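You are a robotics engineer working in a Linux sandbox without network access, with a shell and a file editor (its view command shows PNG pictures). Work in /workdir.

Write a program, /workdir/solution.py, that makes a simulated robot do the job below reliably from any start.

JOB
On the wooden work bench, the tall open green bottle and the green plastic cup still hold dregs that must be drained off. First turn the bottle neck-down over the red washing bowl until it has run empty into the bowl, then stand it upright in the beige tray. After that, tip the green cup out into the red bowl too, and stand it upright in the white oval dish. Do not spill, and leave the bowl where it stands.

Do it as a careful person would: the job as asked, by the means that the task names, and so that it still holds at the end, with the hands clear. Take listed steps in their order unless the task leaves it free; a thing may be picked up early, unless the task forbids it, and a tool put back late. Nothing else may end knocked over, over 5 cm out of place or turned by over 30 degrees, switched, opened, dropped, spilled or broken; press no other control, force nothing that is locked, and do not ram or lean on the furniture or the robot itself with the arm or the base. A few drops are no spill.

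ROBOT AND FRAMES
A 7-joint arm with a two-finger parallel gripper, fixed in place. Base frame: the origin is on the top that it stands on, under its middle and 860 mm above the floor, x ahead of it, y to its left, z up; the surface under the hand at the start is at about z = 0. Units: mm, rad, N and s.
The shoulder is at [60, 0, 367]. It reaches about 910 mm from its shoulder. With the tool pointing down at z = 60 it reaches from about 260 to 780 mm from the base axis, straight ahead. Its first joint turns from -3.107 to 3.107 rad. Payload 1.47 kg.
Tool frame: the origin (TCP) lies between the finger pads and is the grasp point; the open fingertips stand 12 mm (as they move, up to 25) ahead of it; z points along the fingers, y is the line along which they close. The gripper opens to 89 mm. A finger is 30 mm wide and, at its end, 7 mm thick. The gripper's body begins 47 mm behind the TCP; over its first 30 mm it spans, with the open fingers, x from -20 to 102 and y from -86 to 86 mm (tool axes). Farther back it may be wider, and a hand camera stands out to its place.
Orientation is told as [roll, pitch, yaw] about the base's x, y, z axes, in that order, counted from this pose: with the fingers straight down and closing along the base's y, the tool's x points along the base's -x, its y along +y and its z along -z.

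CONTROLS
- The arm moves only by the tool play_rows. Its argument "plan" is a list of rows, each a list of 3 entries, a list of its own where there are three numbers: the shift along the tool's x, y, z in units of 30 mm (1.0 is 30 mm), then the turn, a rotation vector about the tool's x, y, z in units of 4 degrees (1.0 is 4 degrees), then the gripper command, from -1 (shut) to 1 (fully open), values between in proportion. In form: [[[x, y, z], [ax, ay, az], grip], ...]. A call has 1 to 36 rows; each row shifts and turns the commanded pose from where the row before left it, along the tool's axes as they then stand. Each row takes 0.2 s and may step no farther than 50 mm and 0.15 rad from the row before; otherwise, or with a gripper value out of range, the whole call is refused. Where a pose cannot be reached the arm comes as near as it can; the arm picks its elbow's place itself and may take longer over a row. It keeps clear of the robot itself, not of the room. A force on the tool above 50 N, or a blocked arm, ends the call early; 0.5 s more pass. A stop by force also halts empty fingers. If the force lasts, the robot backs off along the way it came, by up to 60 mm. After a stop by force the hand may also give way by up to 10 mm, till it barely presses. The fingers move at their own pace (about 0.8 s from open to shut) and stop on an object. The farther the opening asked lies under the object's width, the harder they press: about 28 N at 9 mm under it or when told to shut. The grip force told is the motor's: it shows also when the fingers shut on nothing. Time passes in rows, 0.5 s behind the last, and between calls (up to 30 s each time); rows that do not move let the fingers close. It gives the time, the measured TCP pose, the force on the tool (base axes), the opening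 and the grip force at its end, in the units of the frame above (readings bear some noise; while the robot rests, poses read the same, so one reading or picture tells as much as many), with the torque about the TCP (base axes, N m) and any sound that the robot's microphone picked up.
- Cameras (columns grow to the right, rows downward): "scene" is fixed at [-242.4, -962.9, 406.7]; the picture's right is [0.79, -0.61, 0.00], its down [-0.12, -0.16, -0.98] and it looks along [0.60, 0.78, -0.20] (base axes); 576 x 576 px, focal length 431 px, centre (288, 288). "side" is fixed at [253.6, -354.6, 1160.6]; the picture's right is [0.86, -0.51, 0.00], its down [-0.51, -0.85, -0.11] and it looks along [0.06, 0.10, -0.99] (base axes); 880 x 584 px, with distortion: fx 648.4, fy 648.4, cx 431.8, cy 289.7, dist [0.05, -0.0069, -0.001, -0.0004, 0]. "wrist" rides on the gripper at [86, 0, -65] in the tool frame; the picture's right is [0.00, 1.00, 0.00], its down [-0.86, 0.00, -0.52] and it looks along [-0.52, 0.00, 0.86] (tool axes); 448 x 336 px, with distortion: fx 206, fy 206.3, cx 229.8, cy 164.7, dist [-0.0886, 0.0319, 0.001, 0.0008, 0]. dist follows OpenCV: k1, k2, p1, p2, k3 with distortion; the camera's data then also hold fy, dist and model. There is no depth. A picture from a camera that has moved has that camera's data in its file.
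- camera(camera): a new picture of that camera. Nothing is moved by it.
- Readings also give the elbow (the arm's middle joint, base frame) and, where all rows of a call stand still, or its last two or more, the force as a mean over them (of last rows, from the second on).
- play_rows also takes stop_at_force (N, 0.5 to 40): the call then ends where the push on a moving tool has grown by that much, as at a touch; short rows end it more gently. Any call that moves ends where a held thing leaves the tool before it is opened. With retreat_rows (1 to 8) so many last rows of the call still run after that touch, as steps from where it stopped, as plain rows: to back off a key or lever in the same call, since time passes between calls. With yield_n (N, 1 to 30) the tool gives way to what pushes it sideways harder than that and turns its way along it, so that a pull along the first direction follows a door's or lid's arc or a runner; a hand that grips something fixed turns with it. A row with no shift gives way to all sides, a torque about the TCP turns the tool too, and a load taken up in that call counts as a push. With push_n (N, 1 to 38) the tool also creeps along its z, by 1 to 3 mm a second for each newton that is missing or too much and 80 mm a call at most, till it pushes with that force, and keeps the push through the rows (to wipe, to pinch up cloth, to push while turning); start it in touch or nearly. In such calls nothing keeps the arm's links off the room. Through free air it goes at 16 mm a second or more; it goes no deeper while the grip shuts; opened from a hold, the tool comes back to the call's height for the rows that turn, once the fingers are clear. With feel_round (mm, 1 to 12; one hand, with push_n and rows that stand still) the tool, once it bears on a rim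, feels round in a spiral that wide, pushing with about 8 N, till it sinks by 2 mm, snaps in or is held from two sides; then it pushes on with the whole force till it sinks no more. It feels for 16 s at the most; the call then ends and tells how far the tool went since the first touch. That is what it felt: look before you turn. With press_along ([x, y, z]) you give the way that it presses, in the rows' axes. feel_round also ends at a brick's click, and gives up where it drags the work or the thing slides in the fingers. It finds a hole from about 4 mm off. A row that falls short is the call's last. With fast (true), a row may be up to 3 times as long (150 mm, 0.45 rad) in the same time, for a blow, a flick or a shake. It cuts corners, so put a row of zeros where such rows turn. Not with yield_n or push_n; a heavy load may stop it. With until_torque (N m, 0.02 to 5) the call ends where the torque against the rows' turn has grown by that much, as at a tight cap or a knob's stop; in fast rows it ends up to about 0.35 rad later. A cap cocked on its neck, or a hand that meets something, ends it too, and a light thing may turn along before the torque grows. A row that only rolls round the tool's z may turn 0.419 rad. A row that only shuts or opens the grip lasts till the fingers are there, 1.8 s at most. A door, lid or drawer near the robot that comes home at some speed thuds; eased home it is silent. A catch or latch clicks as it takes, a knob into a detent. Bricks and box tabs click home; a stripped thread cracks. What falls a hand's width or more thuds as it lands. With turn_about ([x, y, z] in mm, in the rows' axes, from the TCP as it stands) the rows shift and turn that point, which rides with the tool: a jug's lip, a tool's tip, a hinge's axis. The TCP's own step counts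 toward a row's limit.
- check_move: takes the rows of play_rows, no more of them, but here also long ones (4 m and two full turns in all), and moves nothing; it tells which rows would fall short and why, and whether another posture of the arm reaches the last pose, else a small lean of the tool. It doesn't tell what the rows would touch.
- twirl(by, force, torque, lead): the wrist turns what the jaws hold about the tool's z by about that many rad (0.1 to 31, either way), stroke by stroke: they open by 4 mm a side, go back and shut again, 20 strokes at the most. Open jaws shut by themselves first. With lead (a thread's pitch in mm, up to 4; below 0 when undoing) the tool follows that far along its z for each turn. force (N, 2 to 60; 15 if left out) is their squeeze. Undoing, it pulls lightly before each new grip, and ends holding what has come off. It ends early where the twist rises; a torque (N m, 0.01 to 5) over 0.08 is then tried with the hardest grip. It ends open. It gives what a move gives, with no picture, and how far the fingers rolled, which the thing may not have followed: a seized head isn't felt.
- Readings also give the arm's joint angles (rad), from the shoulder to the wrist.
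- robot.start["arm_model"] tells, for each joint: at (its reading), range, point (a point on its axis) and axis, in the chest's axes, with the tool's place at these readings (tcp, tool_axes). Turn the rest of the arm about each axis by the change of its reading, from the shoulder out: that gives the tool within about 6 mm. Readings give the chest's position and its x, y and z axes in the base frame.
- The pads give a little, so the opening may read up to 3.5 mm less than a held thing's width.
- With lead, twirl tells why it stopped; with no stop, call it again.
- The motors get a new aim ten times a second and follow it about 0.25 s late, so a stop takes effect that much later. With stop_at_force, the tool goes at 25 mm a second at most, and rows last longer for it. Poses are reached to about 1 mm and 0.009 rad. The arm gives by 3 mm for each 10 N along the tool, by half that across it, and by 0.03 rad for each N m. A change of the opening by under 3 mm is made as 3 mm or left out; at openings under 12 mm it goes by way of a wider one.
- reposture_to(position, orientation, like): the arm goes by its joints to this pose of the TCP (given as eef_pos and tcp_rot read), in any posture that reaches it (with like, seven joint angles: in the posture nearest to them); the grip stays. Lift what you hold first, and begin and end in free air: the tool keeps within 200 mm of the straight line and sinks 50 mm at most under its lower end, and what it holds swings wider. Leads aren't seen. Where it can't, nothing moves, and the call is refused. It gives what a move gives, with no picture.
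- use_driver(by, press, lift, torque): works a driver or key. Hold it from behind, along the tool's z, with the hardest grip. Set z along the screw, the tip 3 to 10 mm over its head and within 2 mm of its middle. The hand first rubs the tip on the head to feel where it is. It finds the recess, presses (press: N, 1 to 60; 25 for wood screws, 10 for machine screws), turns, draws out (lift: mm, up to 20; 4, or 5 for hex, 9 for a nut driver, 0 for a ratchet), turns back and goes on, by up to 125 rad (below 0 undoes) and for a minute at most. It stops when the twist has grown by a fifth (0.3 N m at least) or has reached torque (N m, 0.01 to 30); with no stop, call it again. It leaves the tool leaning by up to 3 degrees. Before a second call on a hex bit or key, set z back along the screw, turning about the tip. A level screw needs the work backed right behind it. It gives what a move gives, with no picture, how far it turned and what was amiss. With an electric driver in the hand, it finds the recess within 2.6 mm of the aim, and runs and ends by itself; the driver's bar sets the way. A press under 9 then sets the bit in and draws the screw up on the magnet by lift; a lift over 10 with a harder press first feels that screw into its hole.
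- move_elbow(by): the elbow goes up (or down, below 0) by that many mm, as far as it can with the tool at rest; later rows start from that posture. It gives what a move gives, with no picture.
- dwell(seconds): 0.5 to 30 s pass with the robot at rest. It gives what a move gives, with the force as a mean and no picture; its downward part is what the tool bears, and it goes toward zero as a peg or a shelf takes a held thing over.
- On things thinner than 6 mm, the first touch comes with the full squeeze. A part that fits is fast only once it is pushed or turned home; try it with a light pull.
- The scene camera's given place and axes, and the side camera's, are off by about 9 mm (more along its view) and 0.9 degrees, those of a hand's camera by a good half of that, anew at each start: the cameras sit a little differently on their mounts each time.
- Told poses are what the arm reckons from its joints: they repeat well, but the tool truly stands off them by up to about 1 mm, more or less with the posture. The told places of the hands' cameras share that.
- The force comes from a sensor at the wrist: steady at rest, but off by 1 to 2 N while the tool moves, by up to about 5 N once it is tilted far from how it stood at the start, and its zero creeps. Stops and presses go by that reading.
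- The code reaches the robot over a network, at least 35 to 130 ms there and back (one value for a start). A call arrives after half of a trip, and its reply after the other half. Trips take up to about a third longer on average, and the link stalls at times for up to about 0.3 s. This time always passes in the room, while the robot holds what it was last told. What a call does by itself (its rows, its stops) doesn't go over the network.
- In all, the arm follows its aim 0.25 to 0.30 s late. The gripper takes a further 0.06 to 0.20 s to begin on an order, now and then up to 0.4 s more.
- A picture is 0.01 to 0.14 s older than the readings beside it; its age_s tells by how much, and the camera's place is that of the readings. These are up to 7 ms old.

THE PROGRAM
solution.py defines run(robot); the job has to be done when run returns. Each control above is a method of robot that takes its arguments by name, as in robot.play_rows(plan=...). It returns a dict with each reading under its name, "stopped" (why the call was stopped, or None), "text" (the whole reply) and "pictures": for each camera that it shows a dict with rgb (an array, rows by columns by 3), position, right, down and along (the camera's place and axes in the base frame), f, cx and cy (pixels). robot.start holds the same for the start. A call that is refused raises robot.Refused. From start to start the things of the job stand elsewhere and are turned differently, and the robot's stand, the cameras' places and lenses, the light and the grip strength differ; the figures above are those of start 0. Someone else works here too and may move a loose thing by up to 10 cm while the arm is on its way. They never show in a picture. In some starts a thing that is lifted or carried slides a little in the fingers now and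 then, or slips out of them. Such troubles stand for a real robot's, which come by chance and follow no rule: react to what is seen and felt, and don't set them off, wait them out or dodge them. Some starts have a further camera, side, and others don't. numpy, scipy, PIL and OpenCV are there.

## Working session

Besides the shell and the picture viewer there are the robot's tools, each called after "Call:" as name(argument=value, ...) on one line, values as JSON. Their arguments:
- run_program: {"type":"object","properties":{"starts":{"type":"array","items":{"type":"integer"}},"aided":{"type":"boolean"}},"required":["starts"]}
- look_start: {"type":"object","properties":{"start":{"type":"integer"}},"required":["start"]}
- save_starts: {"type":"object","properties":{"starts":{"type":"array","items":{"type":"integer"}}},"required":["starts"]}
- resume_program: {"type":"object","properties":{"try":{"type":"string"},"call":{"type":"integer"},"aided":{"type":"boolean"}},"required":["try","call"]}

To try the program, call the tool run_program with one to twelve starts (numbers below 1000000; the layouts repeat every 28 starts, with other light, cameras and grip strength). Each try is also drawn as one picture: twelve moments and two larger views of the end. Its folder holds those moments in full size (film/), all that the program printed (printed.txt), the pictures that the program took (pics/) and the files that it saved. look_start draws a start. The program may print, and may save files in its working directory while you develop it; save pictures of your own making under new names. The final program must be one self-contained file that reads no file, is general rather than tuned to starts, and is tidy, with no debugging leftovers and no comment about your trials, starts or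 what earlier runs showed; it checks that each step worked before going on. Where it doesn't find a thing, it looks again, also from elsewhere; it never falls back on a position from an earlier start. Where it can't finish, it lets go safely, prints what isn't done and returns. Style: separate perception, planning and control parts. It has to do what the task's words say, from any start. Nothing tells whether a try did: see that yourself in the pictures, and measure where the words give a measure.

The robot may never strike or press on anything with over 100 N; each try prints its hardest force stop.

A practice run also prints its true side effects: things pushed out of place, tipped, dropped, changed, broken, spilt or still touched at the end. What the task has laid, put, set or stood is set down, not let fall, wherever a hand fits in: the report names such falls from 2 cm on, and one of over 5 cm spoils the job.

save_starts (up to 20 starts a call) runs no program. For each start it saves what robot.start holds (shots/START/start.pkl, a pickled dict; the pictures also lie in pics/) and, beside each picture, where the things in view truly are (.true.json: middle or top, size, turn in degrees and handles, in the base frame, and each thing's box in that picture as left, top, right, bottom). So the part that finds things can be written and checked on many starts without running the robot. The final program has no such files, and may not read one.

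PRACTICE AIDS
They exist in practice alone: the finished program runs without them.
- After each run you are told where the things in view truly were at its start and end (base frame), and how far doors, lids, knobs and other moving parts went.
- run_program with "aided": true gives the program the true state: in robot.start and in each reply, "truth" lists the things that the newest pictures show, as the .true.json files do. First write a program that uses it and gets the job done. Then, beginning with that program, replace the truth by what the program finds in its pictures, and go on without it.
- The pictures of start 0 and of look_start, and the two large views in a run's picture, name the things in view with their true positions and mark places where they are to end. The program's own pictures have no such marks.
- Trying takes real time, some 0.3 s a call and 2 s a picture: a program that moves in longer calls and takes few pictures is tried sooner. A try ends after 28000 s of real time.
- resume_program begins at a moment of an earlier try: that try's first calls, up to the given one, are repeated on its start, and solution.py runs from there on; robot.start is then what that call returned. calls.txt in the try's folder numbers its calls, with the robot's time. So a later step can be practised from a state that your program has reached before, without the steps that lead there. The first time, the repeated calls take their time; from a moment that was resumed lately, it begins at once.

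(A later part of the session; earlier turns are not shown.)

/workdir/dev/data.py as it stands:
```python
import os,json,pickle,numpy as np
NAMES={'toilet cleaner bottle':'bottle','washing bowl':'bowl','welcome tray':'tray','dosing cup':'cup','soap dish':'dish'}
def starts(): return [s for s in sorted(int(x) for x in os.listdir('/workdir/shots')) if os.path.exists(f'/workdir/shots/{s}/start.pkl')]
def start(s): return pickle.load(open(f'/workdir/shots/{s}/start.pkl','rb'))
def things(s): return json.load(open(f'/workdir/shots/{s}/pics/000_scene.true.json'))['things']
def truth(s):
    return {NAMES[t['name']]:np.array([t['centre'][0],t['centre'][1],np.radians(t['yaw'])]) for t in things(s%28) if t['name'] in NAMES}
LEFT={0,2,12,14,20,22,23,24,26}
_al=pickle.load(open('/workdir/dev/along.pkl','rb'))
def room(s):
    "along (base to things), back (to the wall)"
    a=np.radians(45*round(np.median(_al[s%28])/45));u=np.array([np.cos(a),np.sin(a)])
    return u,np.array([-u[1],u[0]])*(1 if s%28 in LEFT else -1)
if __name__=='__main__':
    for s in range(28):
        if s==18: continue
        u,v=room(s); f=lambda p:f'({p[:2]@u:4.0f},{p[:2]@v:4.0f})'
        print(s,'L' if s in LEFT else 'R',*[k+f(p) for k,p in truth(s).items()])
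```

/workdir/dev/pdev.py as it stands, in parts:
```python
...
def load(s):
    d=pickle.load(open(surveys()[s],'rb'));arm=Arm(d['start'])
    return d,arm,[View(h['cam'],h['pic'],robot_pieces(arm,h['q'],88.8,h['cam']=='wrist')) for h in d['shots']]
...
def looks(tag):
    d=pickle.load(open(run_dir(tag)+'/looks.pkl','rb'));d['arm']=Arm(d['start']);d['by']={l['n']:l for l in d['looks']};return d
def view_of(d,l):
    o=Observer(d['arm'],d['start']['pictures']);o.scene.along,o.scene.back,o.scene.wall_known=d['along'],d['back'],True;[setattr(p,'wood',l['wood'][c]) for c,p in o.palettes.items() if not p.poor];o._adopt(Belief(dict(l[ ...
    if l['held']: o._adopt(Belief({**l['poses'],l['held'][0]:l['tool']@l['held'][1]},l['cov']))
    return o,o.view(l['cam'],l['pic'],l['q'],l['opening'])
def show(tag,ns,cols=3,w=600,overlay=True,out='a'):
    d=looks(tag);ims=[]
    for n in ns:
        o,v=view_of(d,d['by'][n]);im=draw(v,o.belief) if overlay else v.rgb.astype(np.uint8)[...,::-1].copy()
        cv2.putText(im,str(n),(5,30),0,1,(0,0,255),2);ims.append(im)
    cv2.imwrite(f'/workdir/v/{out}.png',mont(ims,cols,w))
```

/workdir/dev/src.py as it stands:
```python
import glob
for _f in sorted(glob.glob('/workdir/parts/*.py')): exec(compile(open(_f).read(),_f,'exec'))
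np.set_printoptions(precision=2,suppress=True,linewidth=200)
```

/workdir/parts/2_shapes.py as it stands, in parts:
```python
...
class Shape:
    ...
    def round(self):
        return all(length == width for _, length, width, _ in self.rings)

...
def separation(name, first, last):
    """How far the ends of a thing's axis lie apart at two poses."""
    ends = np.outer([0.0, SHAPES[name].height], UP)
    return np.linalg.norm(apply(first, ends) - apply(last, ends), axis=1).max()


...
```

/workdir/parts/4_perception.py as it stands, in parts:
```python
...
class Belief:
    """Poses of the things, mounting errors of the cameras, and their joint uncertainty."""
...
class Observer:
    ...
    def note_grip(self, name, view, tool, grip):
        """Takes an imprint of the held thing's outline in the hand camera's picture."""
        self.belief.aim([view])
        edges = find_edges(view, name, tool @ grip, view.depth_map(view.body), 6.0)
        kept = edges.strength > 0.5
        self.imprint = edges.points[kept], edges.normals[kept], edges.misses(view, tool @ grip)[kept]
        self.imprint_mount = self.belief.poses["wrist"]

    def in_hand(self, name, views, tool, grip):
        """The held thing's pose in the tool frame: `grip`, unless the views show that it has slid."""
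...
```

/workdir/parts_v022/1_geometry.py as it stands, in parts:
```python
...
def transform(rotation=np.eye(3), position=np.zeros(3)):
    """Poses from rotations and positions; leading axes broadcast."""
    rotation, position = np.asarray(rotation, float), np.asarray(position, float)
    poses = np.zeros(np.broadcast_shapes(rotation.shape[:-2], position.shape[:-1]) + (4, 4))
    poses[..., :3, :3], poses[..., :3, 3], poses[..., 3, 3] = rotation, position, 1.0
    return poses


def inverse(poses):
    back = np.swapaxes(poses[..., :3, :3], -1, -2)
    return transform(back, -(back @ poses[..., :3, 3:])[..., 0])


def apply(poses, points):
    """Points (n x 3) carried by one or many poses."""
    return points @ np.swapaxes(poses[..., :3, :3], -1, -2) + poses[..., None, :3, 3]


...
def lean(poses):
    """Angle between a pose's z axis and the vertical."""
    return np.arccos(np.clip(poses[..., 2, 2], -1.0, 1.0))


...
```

Call:
run_program(starts=[1017,1012], aided=true)

```text
start 1017: the program ran to its end; ended at 191 s after 120 calls; force stops 0; side effects: none; picture: runs/027_start1017/film.png
truly, at the start (base frame, mm): toilet cleaner bottle middle [204.0, 216.0, 132.0], turned 45.0 degrees; washing bowl middle [410.0, 184.0, 40.0], turned -135.0 degrees; welcome tray middle [621.0, 373.0, 18.0], turned 56.0 degrees; dosing cup middle [373.0, 393.0, 35.0], turned 143.0 degrees; soap dish middle [472.0, 554.0, 26.0], turned 162.0 degrees; white toothbrush head middle [310.0, 2.0, 185.0], turned -135.0 degrees; electric toothbrush on button middle [301.0, 10.0, 115.0], slid to -0.0 (shut 0.0, open 3.0); electric toothbrush middle [311.0, 0.0, 86.0], turned -135.0 degrees; guest shampoo cap middle [212.0, -42.0, 74.0], turned -125.0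 degrees
truly, at the end (base frame, mm): toilet cleaner bottle middle [619.0, 372.0, 136.0], turned 139.0 degrees; washing bowl middle [410.0, 184.0, 40.0], turned -135.0 degrees; welcome tray middle [621.0, 373.0, 18.0], turned 56.0 degrees; dosing cup middle [471.0, 554.0, 68.0], turned -142.0 degrees; soap dish middle [472.0, 554.0, 26.0], turned 161.0 degrees; tap aerator middle [749.0, 495.0, 6.0], turned -135.0 degrees
truly, parts that move: electric toothbrush on button slides from 0 (shut) to 3 (open) mm: -0 at the start, -0 to -0 on the way, -0 at the end; battery tester test button slides from 0 (shut) to 3 (open) mm: -0 at the start, -0 to -0 on the way, -0 at the end; battery charger charge button slides from 0 (shut) to 3 (open) mm: -0 at the start, -0 to -0 on the way, -0 at the end; ultraviolet steriliser start button slides from 0 (shut) to 3 (open) mm: -0 at the start, -0 to -0 on the way, -0 at the end; ultraviolet steriliser lid turns from 0 (shut) to 105 (open) degrees: -0 at the start, -0 to -0 on the way, -0 at the end; ultrasonic cleaner start button slides from 0 (shut) to 3 (open) mm: -0 at the start, -0 to -0 on the way, -0 at the end; bench batteries drawer slides from 0 (shut) to 370 (open) mm: 0 at the start, 0 to 0 on the way, 0 at the end

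start 1012: the program ran to its end; ended at 189 s after 123 calls; force stops 0; side effects: none; picture: runs/027_start1012/film.png
truly, at the start (base frame, mm): toilet cleaner bottle middle [255.0, -180.0, 132.0], turned -75.0 degrees; washing bowl middle [176.0, -422.0, 40.0], turned -133.0 degrees; welcome tray middle [342.0, -629.0, 18.0], turned 60.0 degrees; dosing cup middle [402.0, -321.0, 35.0], turned 177.0 degrees; soap dish middle [648.0, -605.0, 26.0], turned -34.0 degrees; white toothbrush head middle [2.0, -310.0, 185.0], turned 135.0 degrees
truly, at the end (base frame, mm): toilet cleaner bottle middle [363.0, -612.0, 136.0], turned 32.0 degrees; washing bowl middle [176.0, -422.0, 40.0], turned -133.0 degrees; welcome tray middle [342.0, -629.0, 18.0], turned 60.0 degrees; dosing cup middle [649.0, -607.0, 69.0], turned -137.0 degrees; soap dish middle [648.0, -606.0, 26.0], turned -35.0 degrees; tap aerator middle [495.0, -750.0, 6.0], turned 135.0 degrees; reading glasses middle [566.0, -849.0, 7.0], turned 143.0 degrees; descaler tablet middle [456.0, -831.0, 6.0], turned 135.0 degrees; descaler tablet middle [414.0, -810.0, 6.0], turned -175.0 degrees; bench batteries drawer middle [637.0, -713.0, -140.0], slid to 0.0 (shut 0.0, open 370.0)
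truly, parts that move: electric toothbrush on button slides from 0 (shut) to 3 (open) mm: -0 at the start, -0 to -0 on the way, -0 at the end; battery tester test button slides from 0 (shut) to 3 (open) mm: -0 at the start, -0 to -0 on the way, -0 at the end; battery charger charge button slides from 0 (shut) to 3 (open) mm: -0 at the start, -0 to -0 on the way, -0 at the end; ultraviolet steriliser start button slides from 0 (shut) to 3 (open) mm: -0 at the start, -0 to -0 on the way, -0 at the end; ultraviolet steriliser lid turns from 0 (shut) to 105 (open) degrees: -0 at the start, -0 to -0 on the way, -0 at the end; ultrasonic cleaner start button slides from 0 (shut) to 3 (open) mm: -0 at the start, -0 to -0 on the way, -0 at the end; bench batteries drawer slides from 0 (shut) to 370 (open) mm: 0 at the start, 0 to 0 on the way, 0 at the end; bench candles drawer slides from 0 (shut) to 370 (open) mm: 0 at the start, 0 to 0 on the way, 0 at the end
```

View /workdir/runs/026_start1017/film.png

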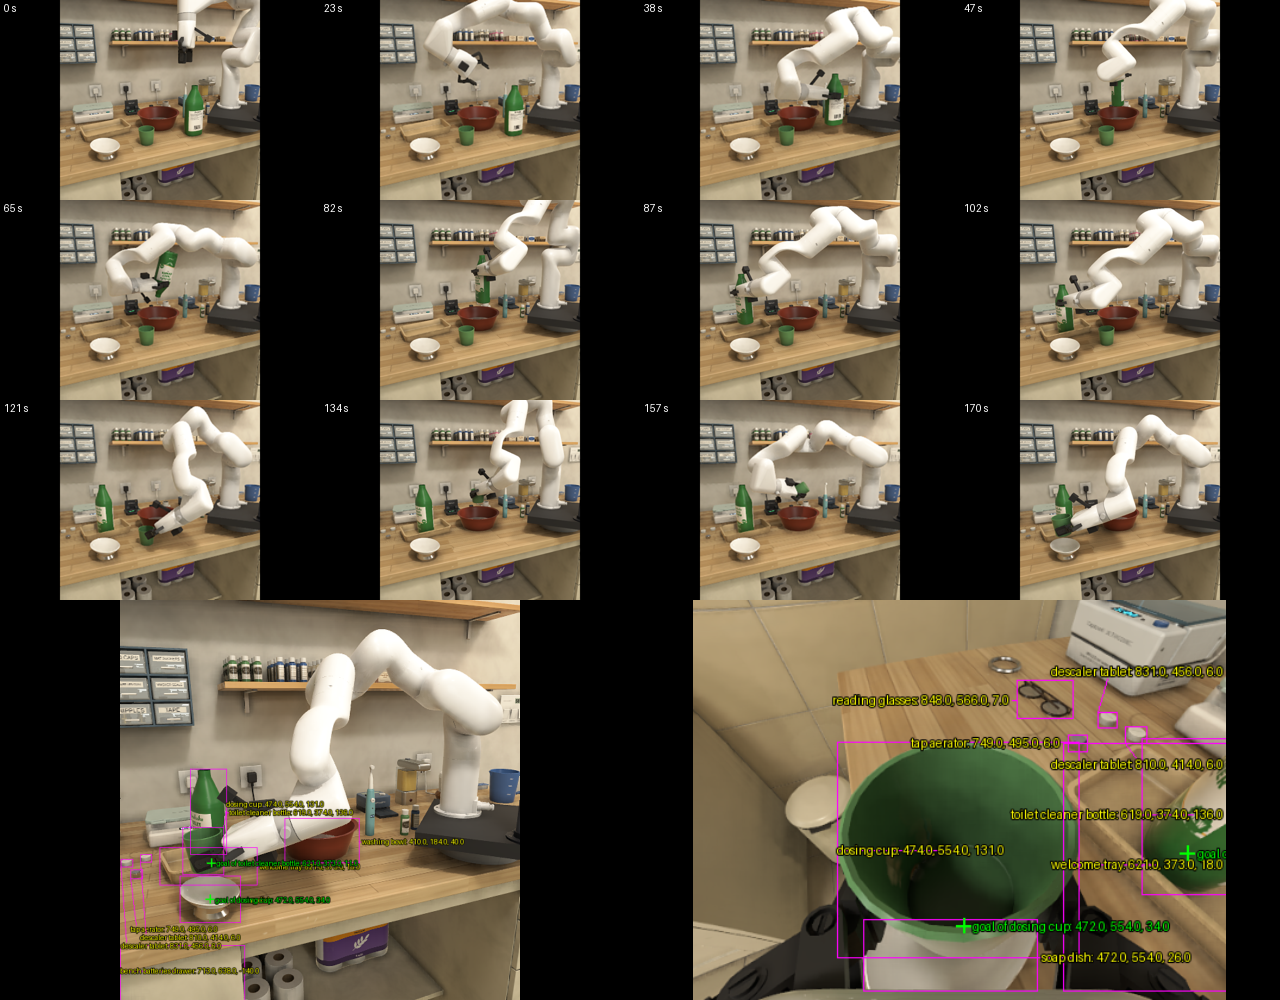

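```bash
cd /workdir; cat > solution.py <<'E'
import pickle
def run(robot):
    r=robot.camera(camera='wrist')
    pickle.dump(dict(start=robot.start,r=r),open('state.pkl','wb'))
    print([t for t in r['truth'] if t['name']=='dosing cup'],r['eef_pos'],r['tcp_rot'],r['opening'],r['joint angles'])
E
dev/l 027; grep -B3 -A12 "touch" runs/027_start1012/log.txt | head -24 | cut -c1-200
```

```text
027_start1012 13:plan b c8.5 pi19 ro180 ti163 | 37:slid 11.1 | 46:slid 15.6 | 50:slid 30.6 | 50:poor 0.4 109.4 | !bot(-6,-7,-7) | 54:touch True -6.5 | 60:bot=29.4 | 61:plan c c8.9 pi31 ti123 sp0 le280 | cpu 25.3
027_start1017 12:plan b c8.3 pi10 ti163 | 61:plan c c7.0 pi31 ti123 | 102:slid 5.9 | cpu 27.2
[50 82s] check 3 bow=0.6 cup=0.5 dis=0.1 tra=0.1
       bow(0.95,139)0,-0,1 bot(0.41,109)-6,-7,-7,y-5,t10/2 cup(0.97,61)-1,-1,-1,t0/0 dis(0.98,124)1,-0,0,y-0 tra(0.95,124)1,0,-1,y0 hand@[-12.  -4. 159.] p37.7
[50 82s] replan c2.8 sp0 le110
[54 91s] touch True -6.5
[60 97s] check 3 bow=0.1 bot=29.4 cup=0.2 dis=0.1 tra=0.1
       bow(0.89,168)0,-0,1 bot(0.68,156)1,-0,0,y2,t0/0 cup(0.98,48)-1,-1,-1,t0/0 dis(0.98,124)1,-0,-0,y-0 tra(0.82,159)1,0,-1,y0
[61 100s] plan cup False c8.9 sk345 pi31 ro0 si70 ti123 fa173 sp0 le280
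[66 110s] travel 2 None
[69 110s] check 3 bow=0.3 bot=1.2 cup=1.5 dis=0.7 tra=0.5
       bow(0.95,300)0,-0,1 bot(0.84,201)0,-1,1,y0,t0/0 cup(0.94,128)0,-1,-1,t0/0 dis(0.96,175)0,-1,0,y-0 tra(0.97,216)1,-0,-0,y0
[69 110s] replan c8.9 sk345 pi31 ro0 si70 ti123 fa173 sp0 le280
[71 115s] check 1 bow=1.8 bot=0.0 cup=1.5 dis=0.0 tra=0.4
       bow(0.71,47)-1,-1,1 bot(0.75,16)0,-1,1,y0,t0/0 cup(0.85,108)-0,-2,-1,t0/0 dis(0.45,22)0,-1,0,y-0 tra(0.97,40)1,-0,-0,y0
[73 117s] check 1 bow=1.4 bot=0.0 cup=1.9 dis=0.0 tra=0.9
       bow(0.76,36)-2,1,1 bot(0.77,13)0,-1,1,y0,t0/0 cup(0.92,132)0,-1,-0,t0/0 dis(0.27,15)0,-1,1,y-0 tra(0.97,41)0,0,-0,y-0
[75 121s] gripped 68.4 28.2
--
[109 171s] check 3 bow=0.3 bot=0.8 dis=0.6 tra=0.5
       bow(0.98,183)0,-1,1 bot(0.13,55)1,-1,1,y0,t0/0 cup(0.91,168)-1,2,-2,t0/1 dis(0.89,64)0,-1,0,y-0 tra(0.98,139)1,0,-1,y0 hand@[-8.  2. 41.] p31.1
[109 171s] replan c3.3 sp0 le110
[113 180s] touch True -1.4
[119 186s] check 3 bow=0.2 bot=0.1 cup=4.3 dis=2.1 tra=0.4
       bow(0.97,167)0,-1,1 bot(0.77,76)1,-1,1,y0,t0/0 cup(0.76,204)0,-2,-2,t2/2 dis(0.90,178)-0,-1,0,y-0 tra(0.97,114)1,-0,-1,y0
[123 189s] check 3 bow=0.3 bot=0.8 cup=0.9 dis=0.8 tra=0.2
```

Call:
resume_program(try="026_start1017", call=97, aided=true)

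```text
start 1017: the program crashed; ended at 170 s after 1 calls; force stops 0; side effects: dosing cup is still touched; picture: runs/028_start1017/film.png
truly, at the start (base frame, mm): toilet cleaner bottle middle [204.0, 216.0, 132.0], turned 45.0 degrees; washing bowl middle [410.0, 184.0, 40.0], turned -135.0 degrees; welcome tray middle [621.0, 373.0, 18.0], turned 56.0 degrees; dosing cup middle [373.0, 393.0, 35.0], turned 143.0 degrees; soap dish middle [472.0, 554.0, 26.0], turned 162.0 degrees; white toothbrush head middle [310.0, 2.0, 185.0], turned -135.0 degrees; electric toothbrush on button middle [301.0, 10.0, 115.0], slid to -0.0 (shut 0.0, open 3.0); electric toothbrush middle [311.0, 0.0, 86.0], turned -135.0 degrees; guest shampoo cap middle [212.0, -42.0, 74.0], turned -125.0 degrees
truly, at the end (base frame, mm): toilet cleaner bottle middle [619.0, 374.0, 136.0], turned 160.0 degrees; washing bowl middle [410.0, 184.0, 40.0], turned -135.0 degrees; welcome tray middle [621.0, 373.0, 18.0], turned 56.0 degrees; dosing cup middle [474.0, 554.0, 131.0], turned 167.0 degrees; soap dish middle [472.0, 554.0, 26.0], turned 162.0 degrees; tap aerator middle [749.0, 495.0, 6.0], turned -135.0 degrees; bench batteries drawer middle [713.0, 638.0, -140.0], slid to 0.0 (shut 0.0, open 370.0); descaler tablet middle [810.0, 414.0, 6.0], turned -85.0 degrees; descaler tablet middle [831.0, 456.0, 6.0], turned -135.0 degrees; reading glasses middle [848.0, 566.0, 7.0], turned -127.0 degrees; ultraviolet steriliser start button middle [738.0, 209.0, 46.0], slid to -0.0 (shut 0.0, open 3.0)
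truly, parts that move: electric toothbrush on button slides from 0 (shut) to 3 (open) mm: -0 at the start, -0 to -0 on the way, -0 at the end; battery tester test button slides from 0 (shut) to 3 (open) mm: -0 at the start, -0 to -0 on the way, -0 at the end; battery charger charge button slides from 0 (shut) to 3 (open) mm: -0 at the start, -0 to -0 on the way, -0 at the end; ultraviolet steriliser start button slides from 0 (shut) to 3 (open) mm: -0 at the start, -0 to -0 on the way, -0 at the end; ultraviolet steriliser lid turns from 0 (shut) to 105 (open) degrees: -0 at the start, -0 to -0 on the way, -0 at the end; ultrasonic cleaner start button slides from 0 (shut) to 3 (open) mm: -0 at the start, -0 to -0 on the way, -0 at the end; bench batteries drawer slides from 0 (shut) to 370 (open) mm: 0 at the start, 0 to 0 on the way, 0 at the end
Traceback (most recent call last):
  File "solution.py", line 5, in run
    print([t for t in r['truth'] if t['name']=='dosing cup'],r['eef_pos'],r['tcp_rot'],r['opening'],r['joint angles'])
                                                             ~^^^^^^^^^^^
KeyError: 'eef_pos'
```

```bash
cd /workdir; sed -n '/plan bottle/,/touch/p' runs/027_start1012/log.txt | cut -c1-200; cd dev; python3 - <<'E'
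from pdev import *
d=pickle.load(open('/workdir/runs/028_start1017/state.pkl','rb'));s=d['start']
print([t for t in d['r']['truth'] if t['name']=='dosing cup'],s['eef_pos'],s['tcp_rot'],s['opening'],s['joint angles'])
T=transform(Rotation.from_euler('xyz',s['tcp_rot']).as_matrix()@FINGERS_DOWN,s['eef_pos']);print('pitch',np.degrees(np.arcsin(-T[2,2])))
show('027_start1012',[24,26,35,44,48,45,46,49,50],cols=3,w=520)
E
```

```text
[13 17s] plan bottle False c8.5 sk7 pi19 ro180 si-50 ti163 fa166 sp0 le110
[14 24s] travel 1 None
[17 24s] check 3 bow=0.1 bot=0.6 cup=1.6 dis=0.7 tra=0.1
       bow(0.97,108)0,-1,1 bot(0.88,184)1,-1,-0,y1,t0/0 cup(0.98,68)-2,-1,-1,t0/0 dis(0.98,124)1,-0,0,y-0 tra(0.93,143)1,0,-0,y0
[17 24s] replan c8.2 sk7 pi19 ro180 si-50 ti163 fa166 sp0 le110
[19 29s] check 1 bow=0.0 bot=1.0 cup=0.0 dis=0.0 tra=0.0
       bow(0.00,0)0,-1,1 bot(0.86,53)1,-2,-0,y1,t0/0 cup(0.00,0)-2,-1,-1,t0/0 dis(0.00,0)1,-0,0,y-0 tra(0.00,0)1,0,-0,y0
[21 31s] check 1 bow=0.0 bot=1.1 cup=0.0 dis=0.0 tra=0.0
       bow(0.00,0)0,-1,1 bot(0.41,59)2,-2,-0,y1,t0/0 cup(0.00,0)-2,-1,-1,t0/0 dis(0.00,0)1,-0,0,y-0 tra(0.00,0)1,0,-0,y0
[23 35s] gripped 67.6 28.6
[28 37s] check 3 bow=0.1 cup=0.1 dis=0.1 tra=0.1
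       bow(0.96,123)0,-0,1 bot(0.96,125)3,-1,1,y1,t0/0 cup(0.98,70)-2,-1,-1,t0/0 dis(0.97,124)1,-0,0,y-0 tra(0.96,169)1,0,-0,y0 hand@[ -7.   0. 148.] p18.9
[28 37s] replan c5.9 si-50 ti163 fa165 sp0 le110
[32 43s] check 3 bow=0.3 cup=0.8 dis=0.1 tra=0.2
       bow(0.96,110)0,-1,1 bot(0.89,86)3,1,-0,y1,t0/0 cup(0.95,77)-1,-1,-1,t0/0 dis(0.98,124)1,-0,0,y-0 tra(0.95,141)1,-0,-0,y0 hand@[ -7.   0. 148.] p18.9
[32 43s] replan c5.6 si-50 ti163 fa165 sp0 le110
[32 43s] pour bottle c5.6 si-50 ti163 fa165 sp0 le110
[37 51s] slid 11.1
[37 51s] check 3 bow=0.3 cup=0.4 dis=0.0 tra=0.1
       bow(0.81,133)0,-1,1 bot(0.98,111)0,-0,0,y-1,t69/69 cup(0.99,66)-1,-1,-1,t0/0 dis(0.98,124)1,-0,0,y-0 tra(0.90,138)1,0,-0,y0 hand@[ -8.  -1. 150.] p22.7
[43 77s] weights -108.0,-105.0,-109.0
[46 77s] slid 15.6
[46 77s] check 3 bow=0.3 cup=0.5 dis=0.1 tra=0.2
       bow(0.93,94)0,-1,1 bot(0.87,83)-2,0,1,y-1,t9/7 cup(0.96,81)-1,-1,-1,t0/0 dis(0.98,124)1,-0,0,y-0 tra(0.97,131)1,0,-1,y0 hand@[-10.  -2. 150.] p27.9
[46 77s] replan c1.9 sp0 le110
[50 82s] slid 30.6
[50 82s] poor 0.4 109.4
[50 82s] check 3 bow=0.6 cup=0.5 dis=0.1 tra=0.1
       bow(0.95,139)0,-0,1 bot(0.41,109)-6,-7,-7,y-5,t10/2 cup(0.97,61)-1,-1,-1,t0/0 dis(0.98,124)1,-0,0,y-0 tra(0.95,124)1,0,-1,y0 hand@[-12.  -4. 159.] p37.7
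[50 82s] replan c2.8 sp0 le110
[54 91s] touch True -6.5
[{'name': 'dosing cup', 'centre': [474.0, 554.0, 131.0], 'size': [72.0, 68.0, 70.0], 'yaw': 167.0, 'tilt': 4, 'foot_top_z': [92.0, 169.0]}] [468.8, 551.1, 124.9] [0.017, 1.208, -2.721] 63.9 [0.508, 0.977, 0.677, 1.824, -2.442, 1.148, 2.377]
pitch 20.78355566754393
```

```bash
cd /workdir/dev; python3 - <<'E'
from pdev import *
show('027_start1012',[24,44,48,49,50,46],cols=3,w=560)
E
```

```text
(no output)
```

View /workdir/v/a.png

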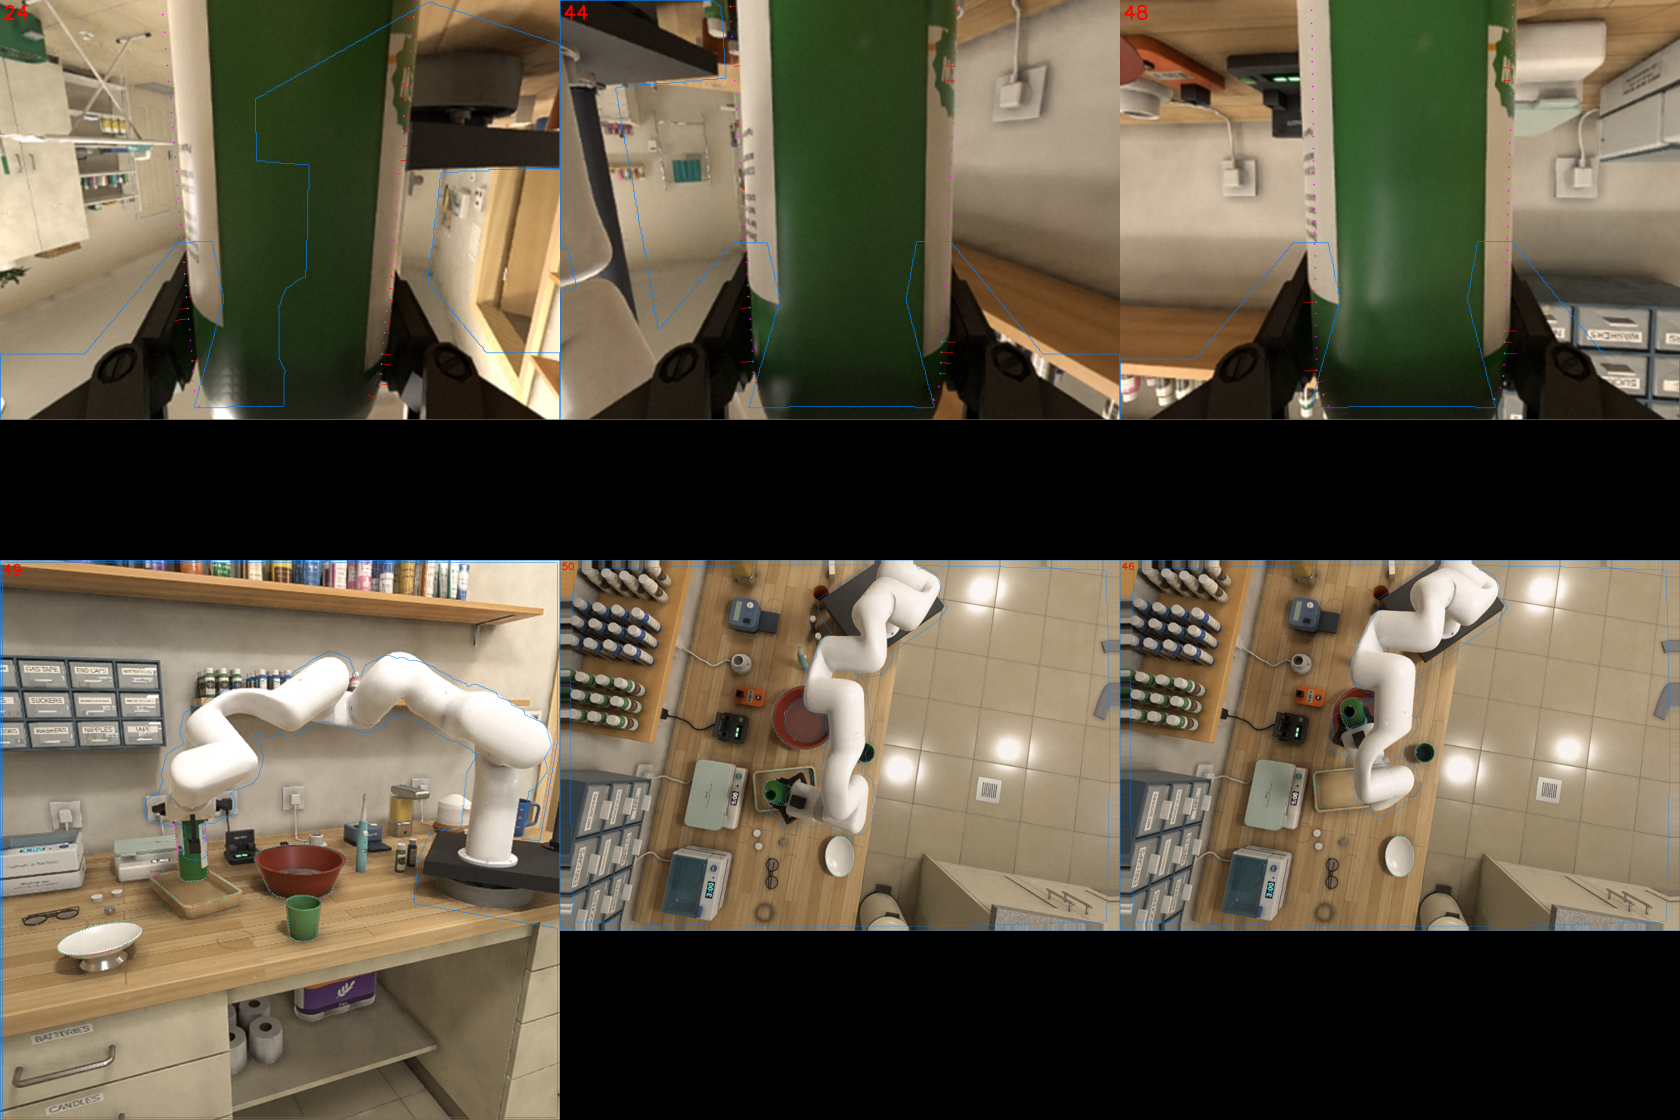

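```bash
cd /workdir/dev; export OMP_NUM_THREADS=1 OPENBLAS_NUM_THREADS=1; cat > rehand.py <<'E'
from pdev import *
def truth_of(g,name):
    for l in g:
        for t in l['truth'] or []:
            if data.NAMES.get(t['name'])==name: return t
def episodes(d):
    "lists of (first wrist look after the grip, [groups of looks])"
    L=d['looks'];out=[];cur=None
    for l in L:
        if not l['held']: cur=None;continue
        if cur is None: cur=(l,[]);out.append(cur);continue
        if l['cam']=='wrist': cur[1].append([l])
        else: cur[1][-1].append(l)
    return out
def err(name,P,t):
    if not t: return '?'
    c=apply(P,np.array([[0,0,t['size'][2]/2]]))[0]-t['centre'];return f"{c[0]:.0f},{c[1]:.0f},{c[2]:.0f} t{np.degrees(lean(P)):.0f}/{t['tilt']}"
if __name__=='__main__':
    d=looks(sys.argv[1]);F=Belief.fitted
    for l0,groups in episodes(d):
        name,grip=l0['held'];o,v=view_of(d,l0);o.note_grip(name,v,l0['tool'],grip);imp=o.imprint,o.imprint_mount;print(name,'imprint',len(o.imprint[0]))
        for g in groups:
            l=g[0];o,v=view_of(d,l);vs=[v]+[view_of(d,m)[1] for m in g[1:]];o.imprint,o.imprint_mount=imp;t=truth_of(g,name)
            def spy(self,views,names,*a):
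                b,m=F(self,views,names,*a);print('      ',np.round(m[name],2),err(name,b.poses[name],t),'sep',round(separation(name,b.poses[name],l['tool']@l['held'][1])));return b,m
            Belief.fitted=spy;print('  ',l['n'],'before',err(name,l['tool']@l['held'][1],t));o.in_hand(name,vs,l['tool'],l['held'][1]);Belief.fitted=F
E
python3 rehand.py 027_start1012
```

```text
bottle imprint 33
   26 before 3,-1,1 t0/0
       [  0.96 124.52] 2,-1,2 t0/0 sep 1
   30 before 4,1,-0 t0/0
       [ 0.89 85.64] 3,0,1 t0/0 sep 2
   35 before 2,2,2 t72/69
       [  0.98 110.92] 0,-0,0 t69/69 sep 11
   44 before 1,1,-1 t4/7
       [ 0.87 83.1 ] -2,0,1 t9/7 sep 16
   48 before -1,-2,-0 t0/2
       [ 0.66 63.95] -6,-7,-7 t10/2 sep 31
       [  0.59 104.13] -14,-12,-8 t5/2 sep 31
       [  0.47 122.85] -16,-14,-26 t4/2 sep 40
       [  0.41 109.4 ] -13,-11,-40 t9/2 sep 54
cup imprint 110
   78 before -0,-0,-0 t0/0
       [  0.93 163.  ] -0,-0,-0 t1/0 sep 1
   82 before 0,0,-0 t0/1
       [  0.93 150.  ] 0,-0,-0 t0/1 sep 1
   86 before 0,1,-1 t0/2
       [  0.92 141.  ] 0,0,0 t1/2 sep 2
   91 before 0,1,0 t38/38
       [  0.9 132. ] -0,0,1 t39/38 sep 1
   99 before -0,1,-1 t0/1
       [  0.9 141. ] -0,-0,-0 t1/1 sep 2
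   103 before -0,2,-1 t0/1
       [  0.87 164.  ] -1,0,-0 t2/1 sep 3
   107 before -1,2,-2 t0/1
       [  0.91 168.  ] -0,-0,-1 t0/1 sep 3
```

```bash
cd /workdir/dev; export OMP_NUM_THREADS=1 OPENBLAS_NUM_THREADS=1; cat > evalhand.py <<'E'
from rehand import *
import os
NOSIDE=os.environ.get('NOSIDE')
def one(tag):
    d=looks(tag);out=[]
    for l0,groups in episodes(d):
        name,grip=l0['held'];o,v=view_of(d,l0);o.note_grip(name,v,l0['tool'],grip);imp=o.imprint,o.imprint_mount
        h=inverse(grip);kind=name if name=='cup' else 'neck' if h[2,3]>220 else 'under' if h[2,0]<0 else 'top'
        for g in groups:
            l=g[0];o,v=view_of(d,l);vs=[v]+[view_of(d,m)[1] for m in g[1:] if not(NOSIDE and m['cam']=='side')];o.imprint,o.imprint_mount=imp;t=truth_of(g,name)
            grip=o.in_hand(name,vs,l['tool'],grip);P=l['tool']@grip
            if t:
                c=apply(P,np.array([[0,0,t['size'][2]/2]]))[0]-t['centre'];out.append((kind,tag,l['n'],np.linalg.norm(c),abs(np.degrees(lean(P))-t['tilt']),len(imp[0][0])))
    return out
def safe(tag):
    try: return one(tag)
    except Exception as e: print(tag,repr(e));return []
if __name__=='__main__':
    import multiprocessing as mp
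    tags=[f.split('/')[-2] for f in sorted(glob.glob('/workdir/runs/0*/looks.pkl')) if int(f.split('/')[-2][:3])>=int(os.environ.get('FROM',13))]
    with mp.Pool(2) as p: R=sum(p.map(safe,tags,1),[])
    for k in('top','under','neck','cup'):
        r=[x for x in R if x[0]==k];a=np.array([x[3:] for x in r])
        print(k,len(r),'pos',np.percentile(a[:,0],[50,90,99,100]).round(1),'tilt',np.percentile(a[:,1],[50,90,99,100]).round(1),'imprint',np.percentile(a[:,2],[0,50]))
        print('    ',[(x[1],x[2],round(x[3]),round(x[4])) for x in sorted(r,key=lambda x:-x[3]-1.5*x[4])[:4]])
E
time python3 evalhand.py; NOSIDE=1 python3 evalhand.py
```

```text
top 114 pos [1.9 3.  3.7 4.1] tilt [0.6 1.2 1.9 2.3] imprint [ 96. 126.]
     [('018_start39', 77, 4, 2), ('018_start39', 73, 3, 2), ('013_start19', 30, 3, 1), ('024_start22', 34, 2, 2)]
under 54 pos [ 2.   3.8  8.  11.5] tilt [0.4 1.7 4.9 7.7] imprint [31.  39.5]
     [('027_start1012', 48, 11, 8), ('015_start29', 30, 3, 2), ('014_start57', 61, 4, 2), ('013_start27', 46, 4, 2)]
neck 14 pos [ 1.7  2.4  9.6 10.6] tilt [0.2 0.7 1.2 1.3] imprint [15. 21.]
     [('018_start39', 44, 11, 1), ('023_start12', 26, 2, 1), ('018_start39', 39, 2, 0), ('015_start40', 30, 2, 0)]
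cup 197 pos [1.9 2.9 4.2 4.4] tilt [0.5 2.7 4.6 5.9] imprint [ 91. 112.]
     [('014_start69', 123, 4, 6), ('015_start28', 131, 3, 5), ('015_start28', 135, 2, 5), ('015_start30', 104, 3, 4)]
top 114 pos [2.  3.1 4.1 4.4] tilt [0.5 1.1 2.3 2.7] imprint [ 96. 126.]
     [('018_start39', 77, 4, 3), ('018_start39', 73, 3, 2), ('024_start22', 34, 3, 2), ('014_start69', 62, 2, 2)]
under 54 pos [2.4 4.3 8.3 9.2] tilt [0.3 2.  6.9 7.1] imprint [31.  39.5]
     [('027_start1012', 48, 4, 7), ('027_start1012', 44, 4, 7), ('015_start29', 35, 9, 1), ('015_start29', 44, 8, 2)]
neck 14 pos [1.7 2.2 2.4 2.4] tilt [0.2 0.4 0.7 0.8] imprint [15. 21.]
     [('023_start12', 26, 2, 1), ('018_start39', 39, 2, 0), ('018_start39', 44, 2, 0), ('015_start40', 30, 2, 0)]
cup 197 pos [1.8 2.8 3.7 4.5] tilt [0.4 2.2 4.7 5.5] imprint [ 91. 112.]
     [('015_start32', 84, 2, 5), ('015_start32', 80, 2, 5), ('015_start28', 131, 3, 4), ('015_start28', 135, 1, 5)]
real	1m0.447s
user	1m53.492s
sys	0m1.996s
```

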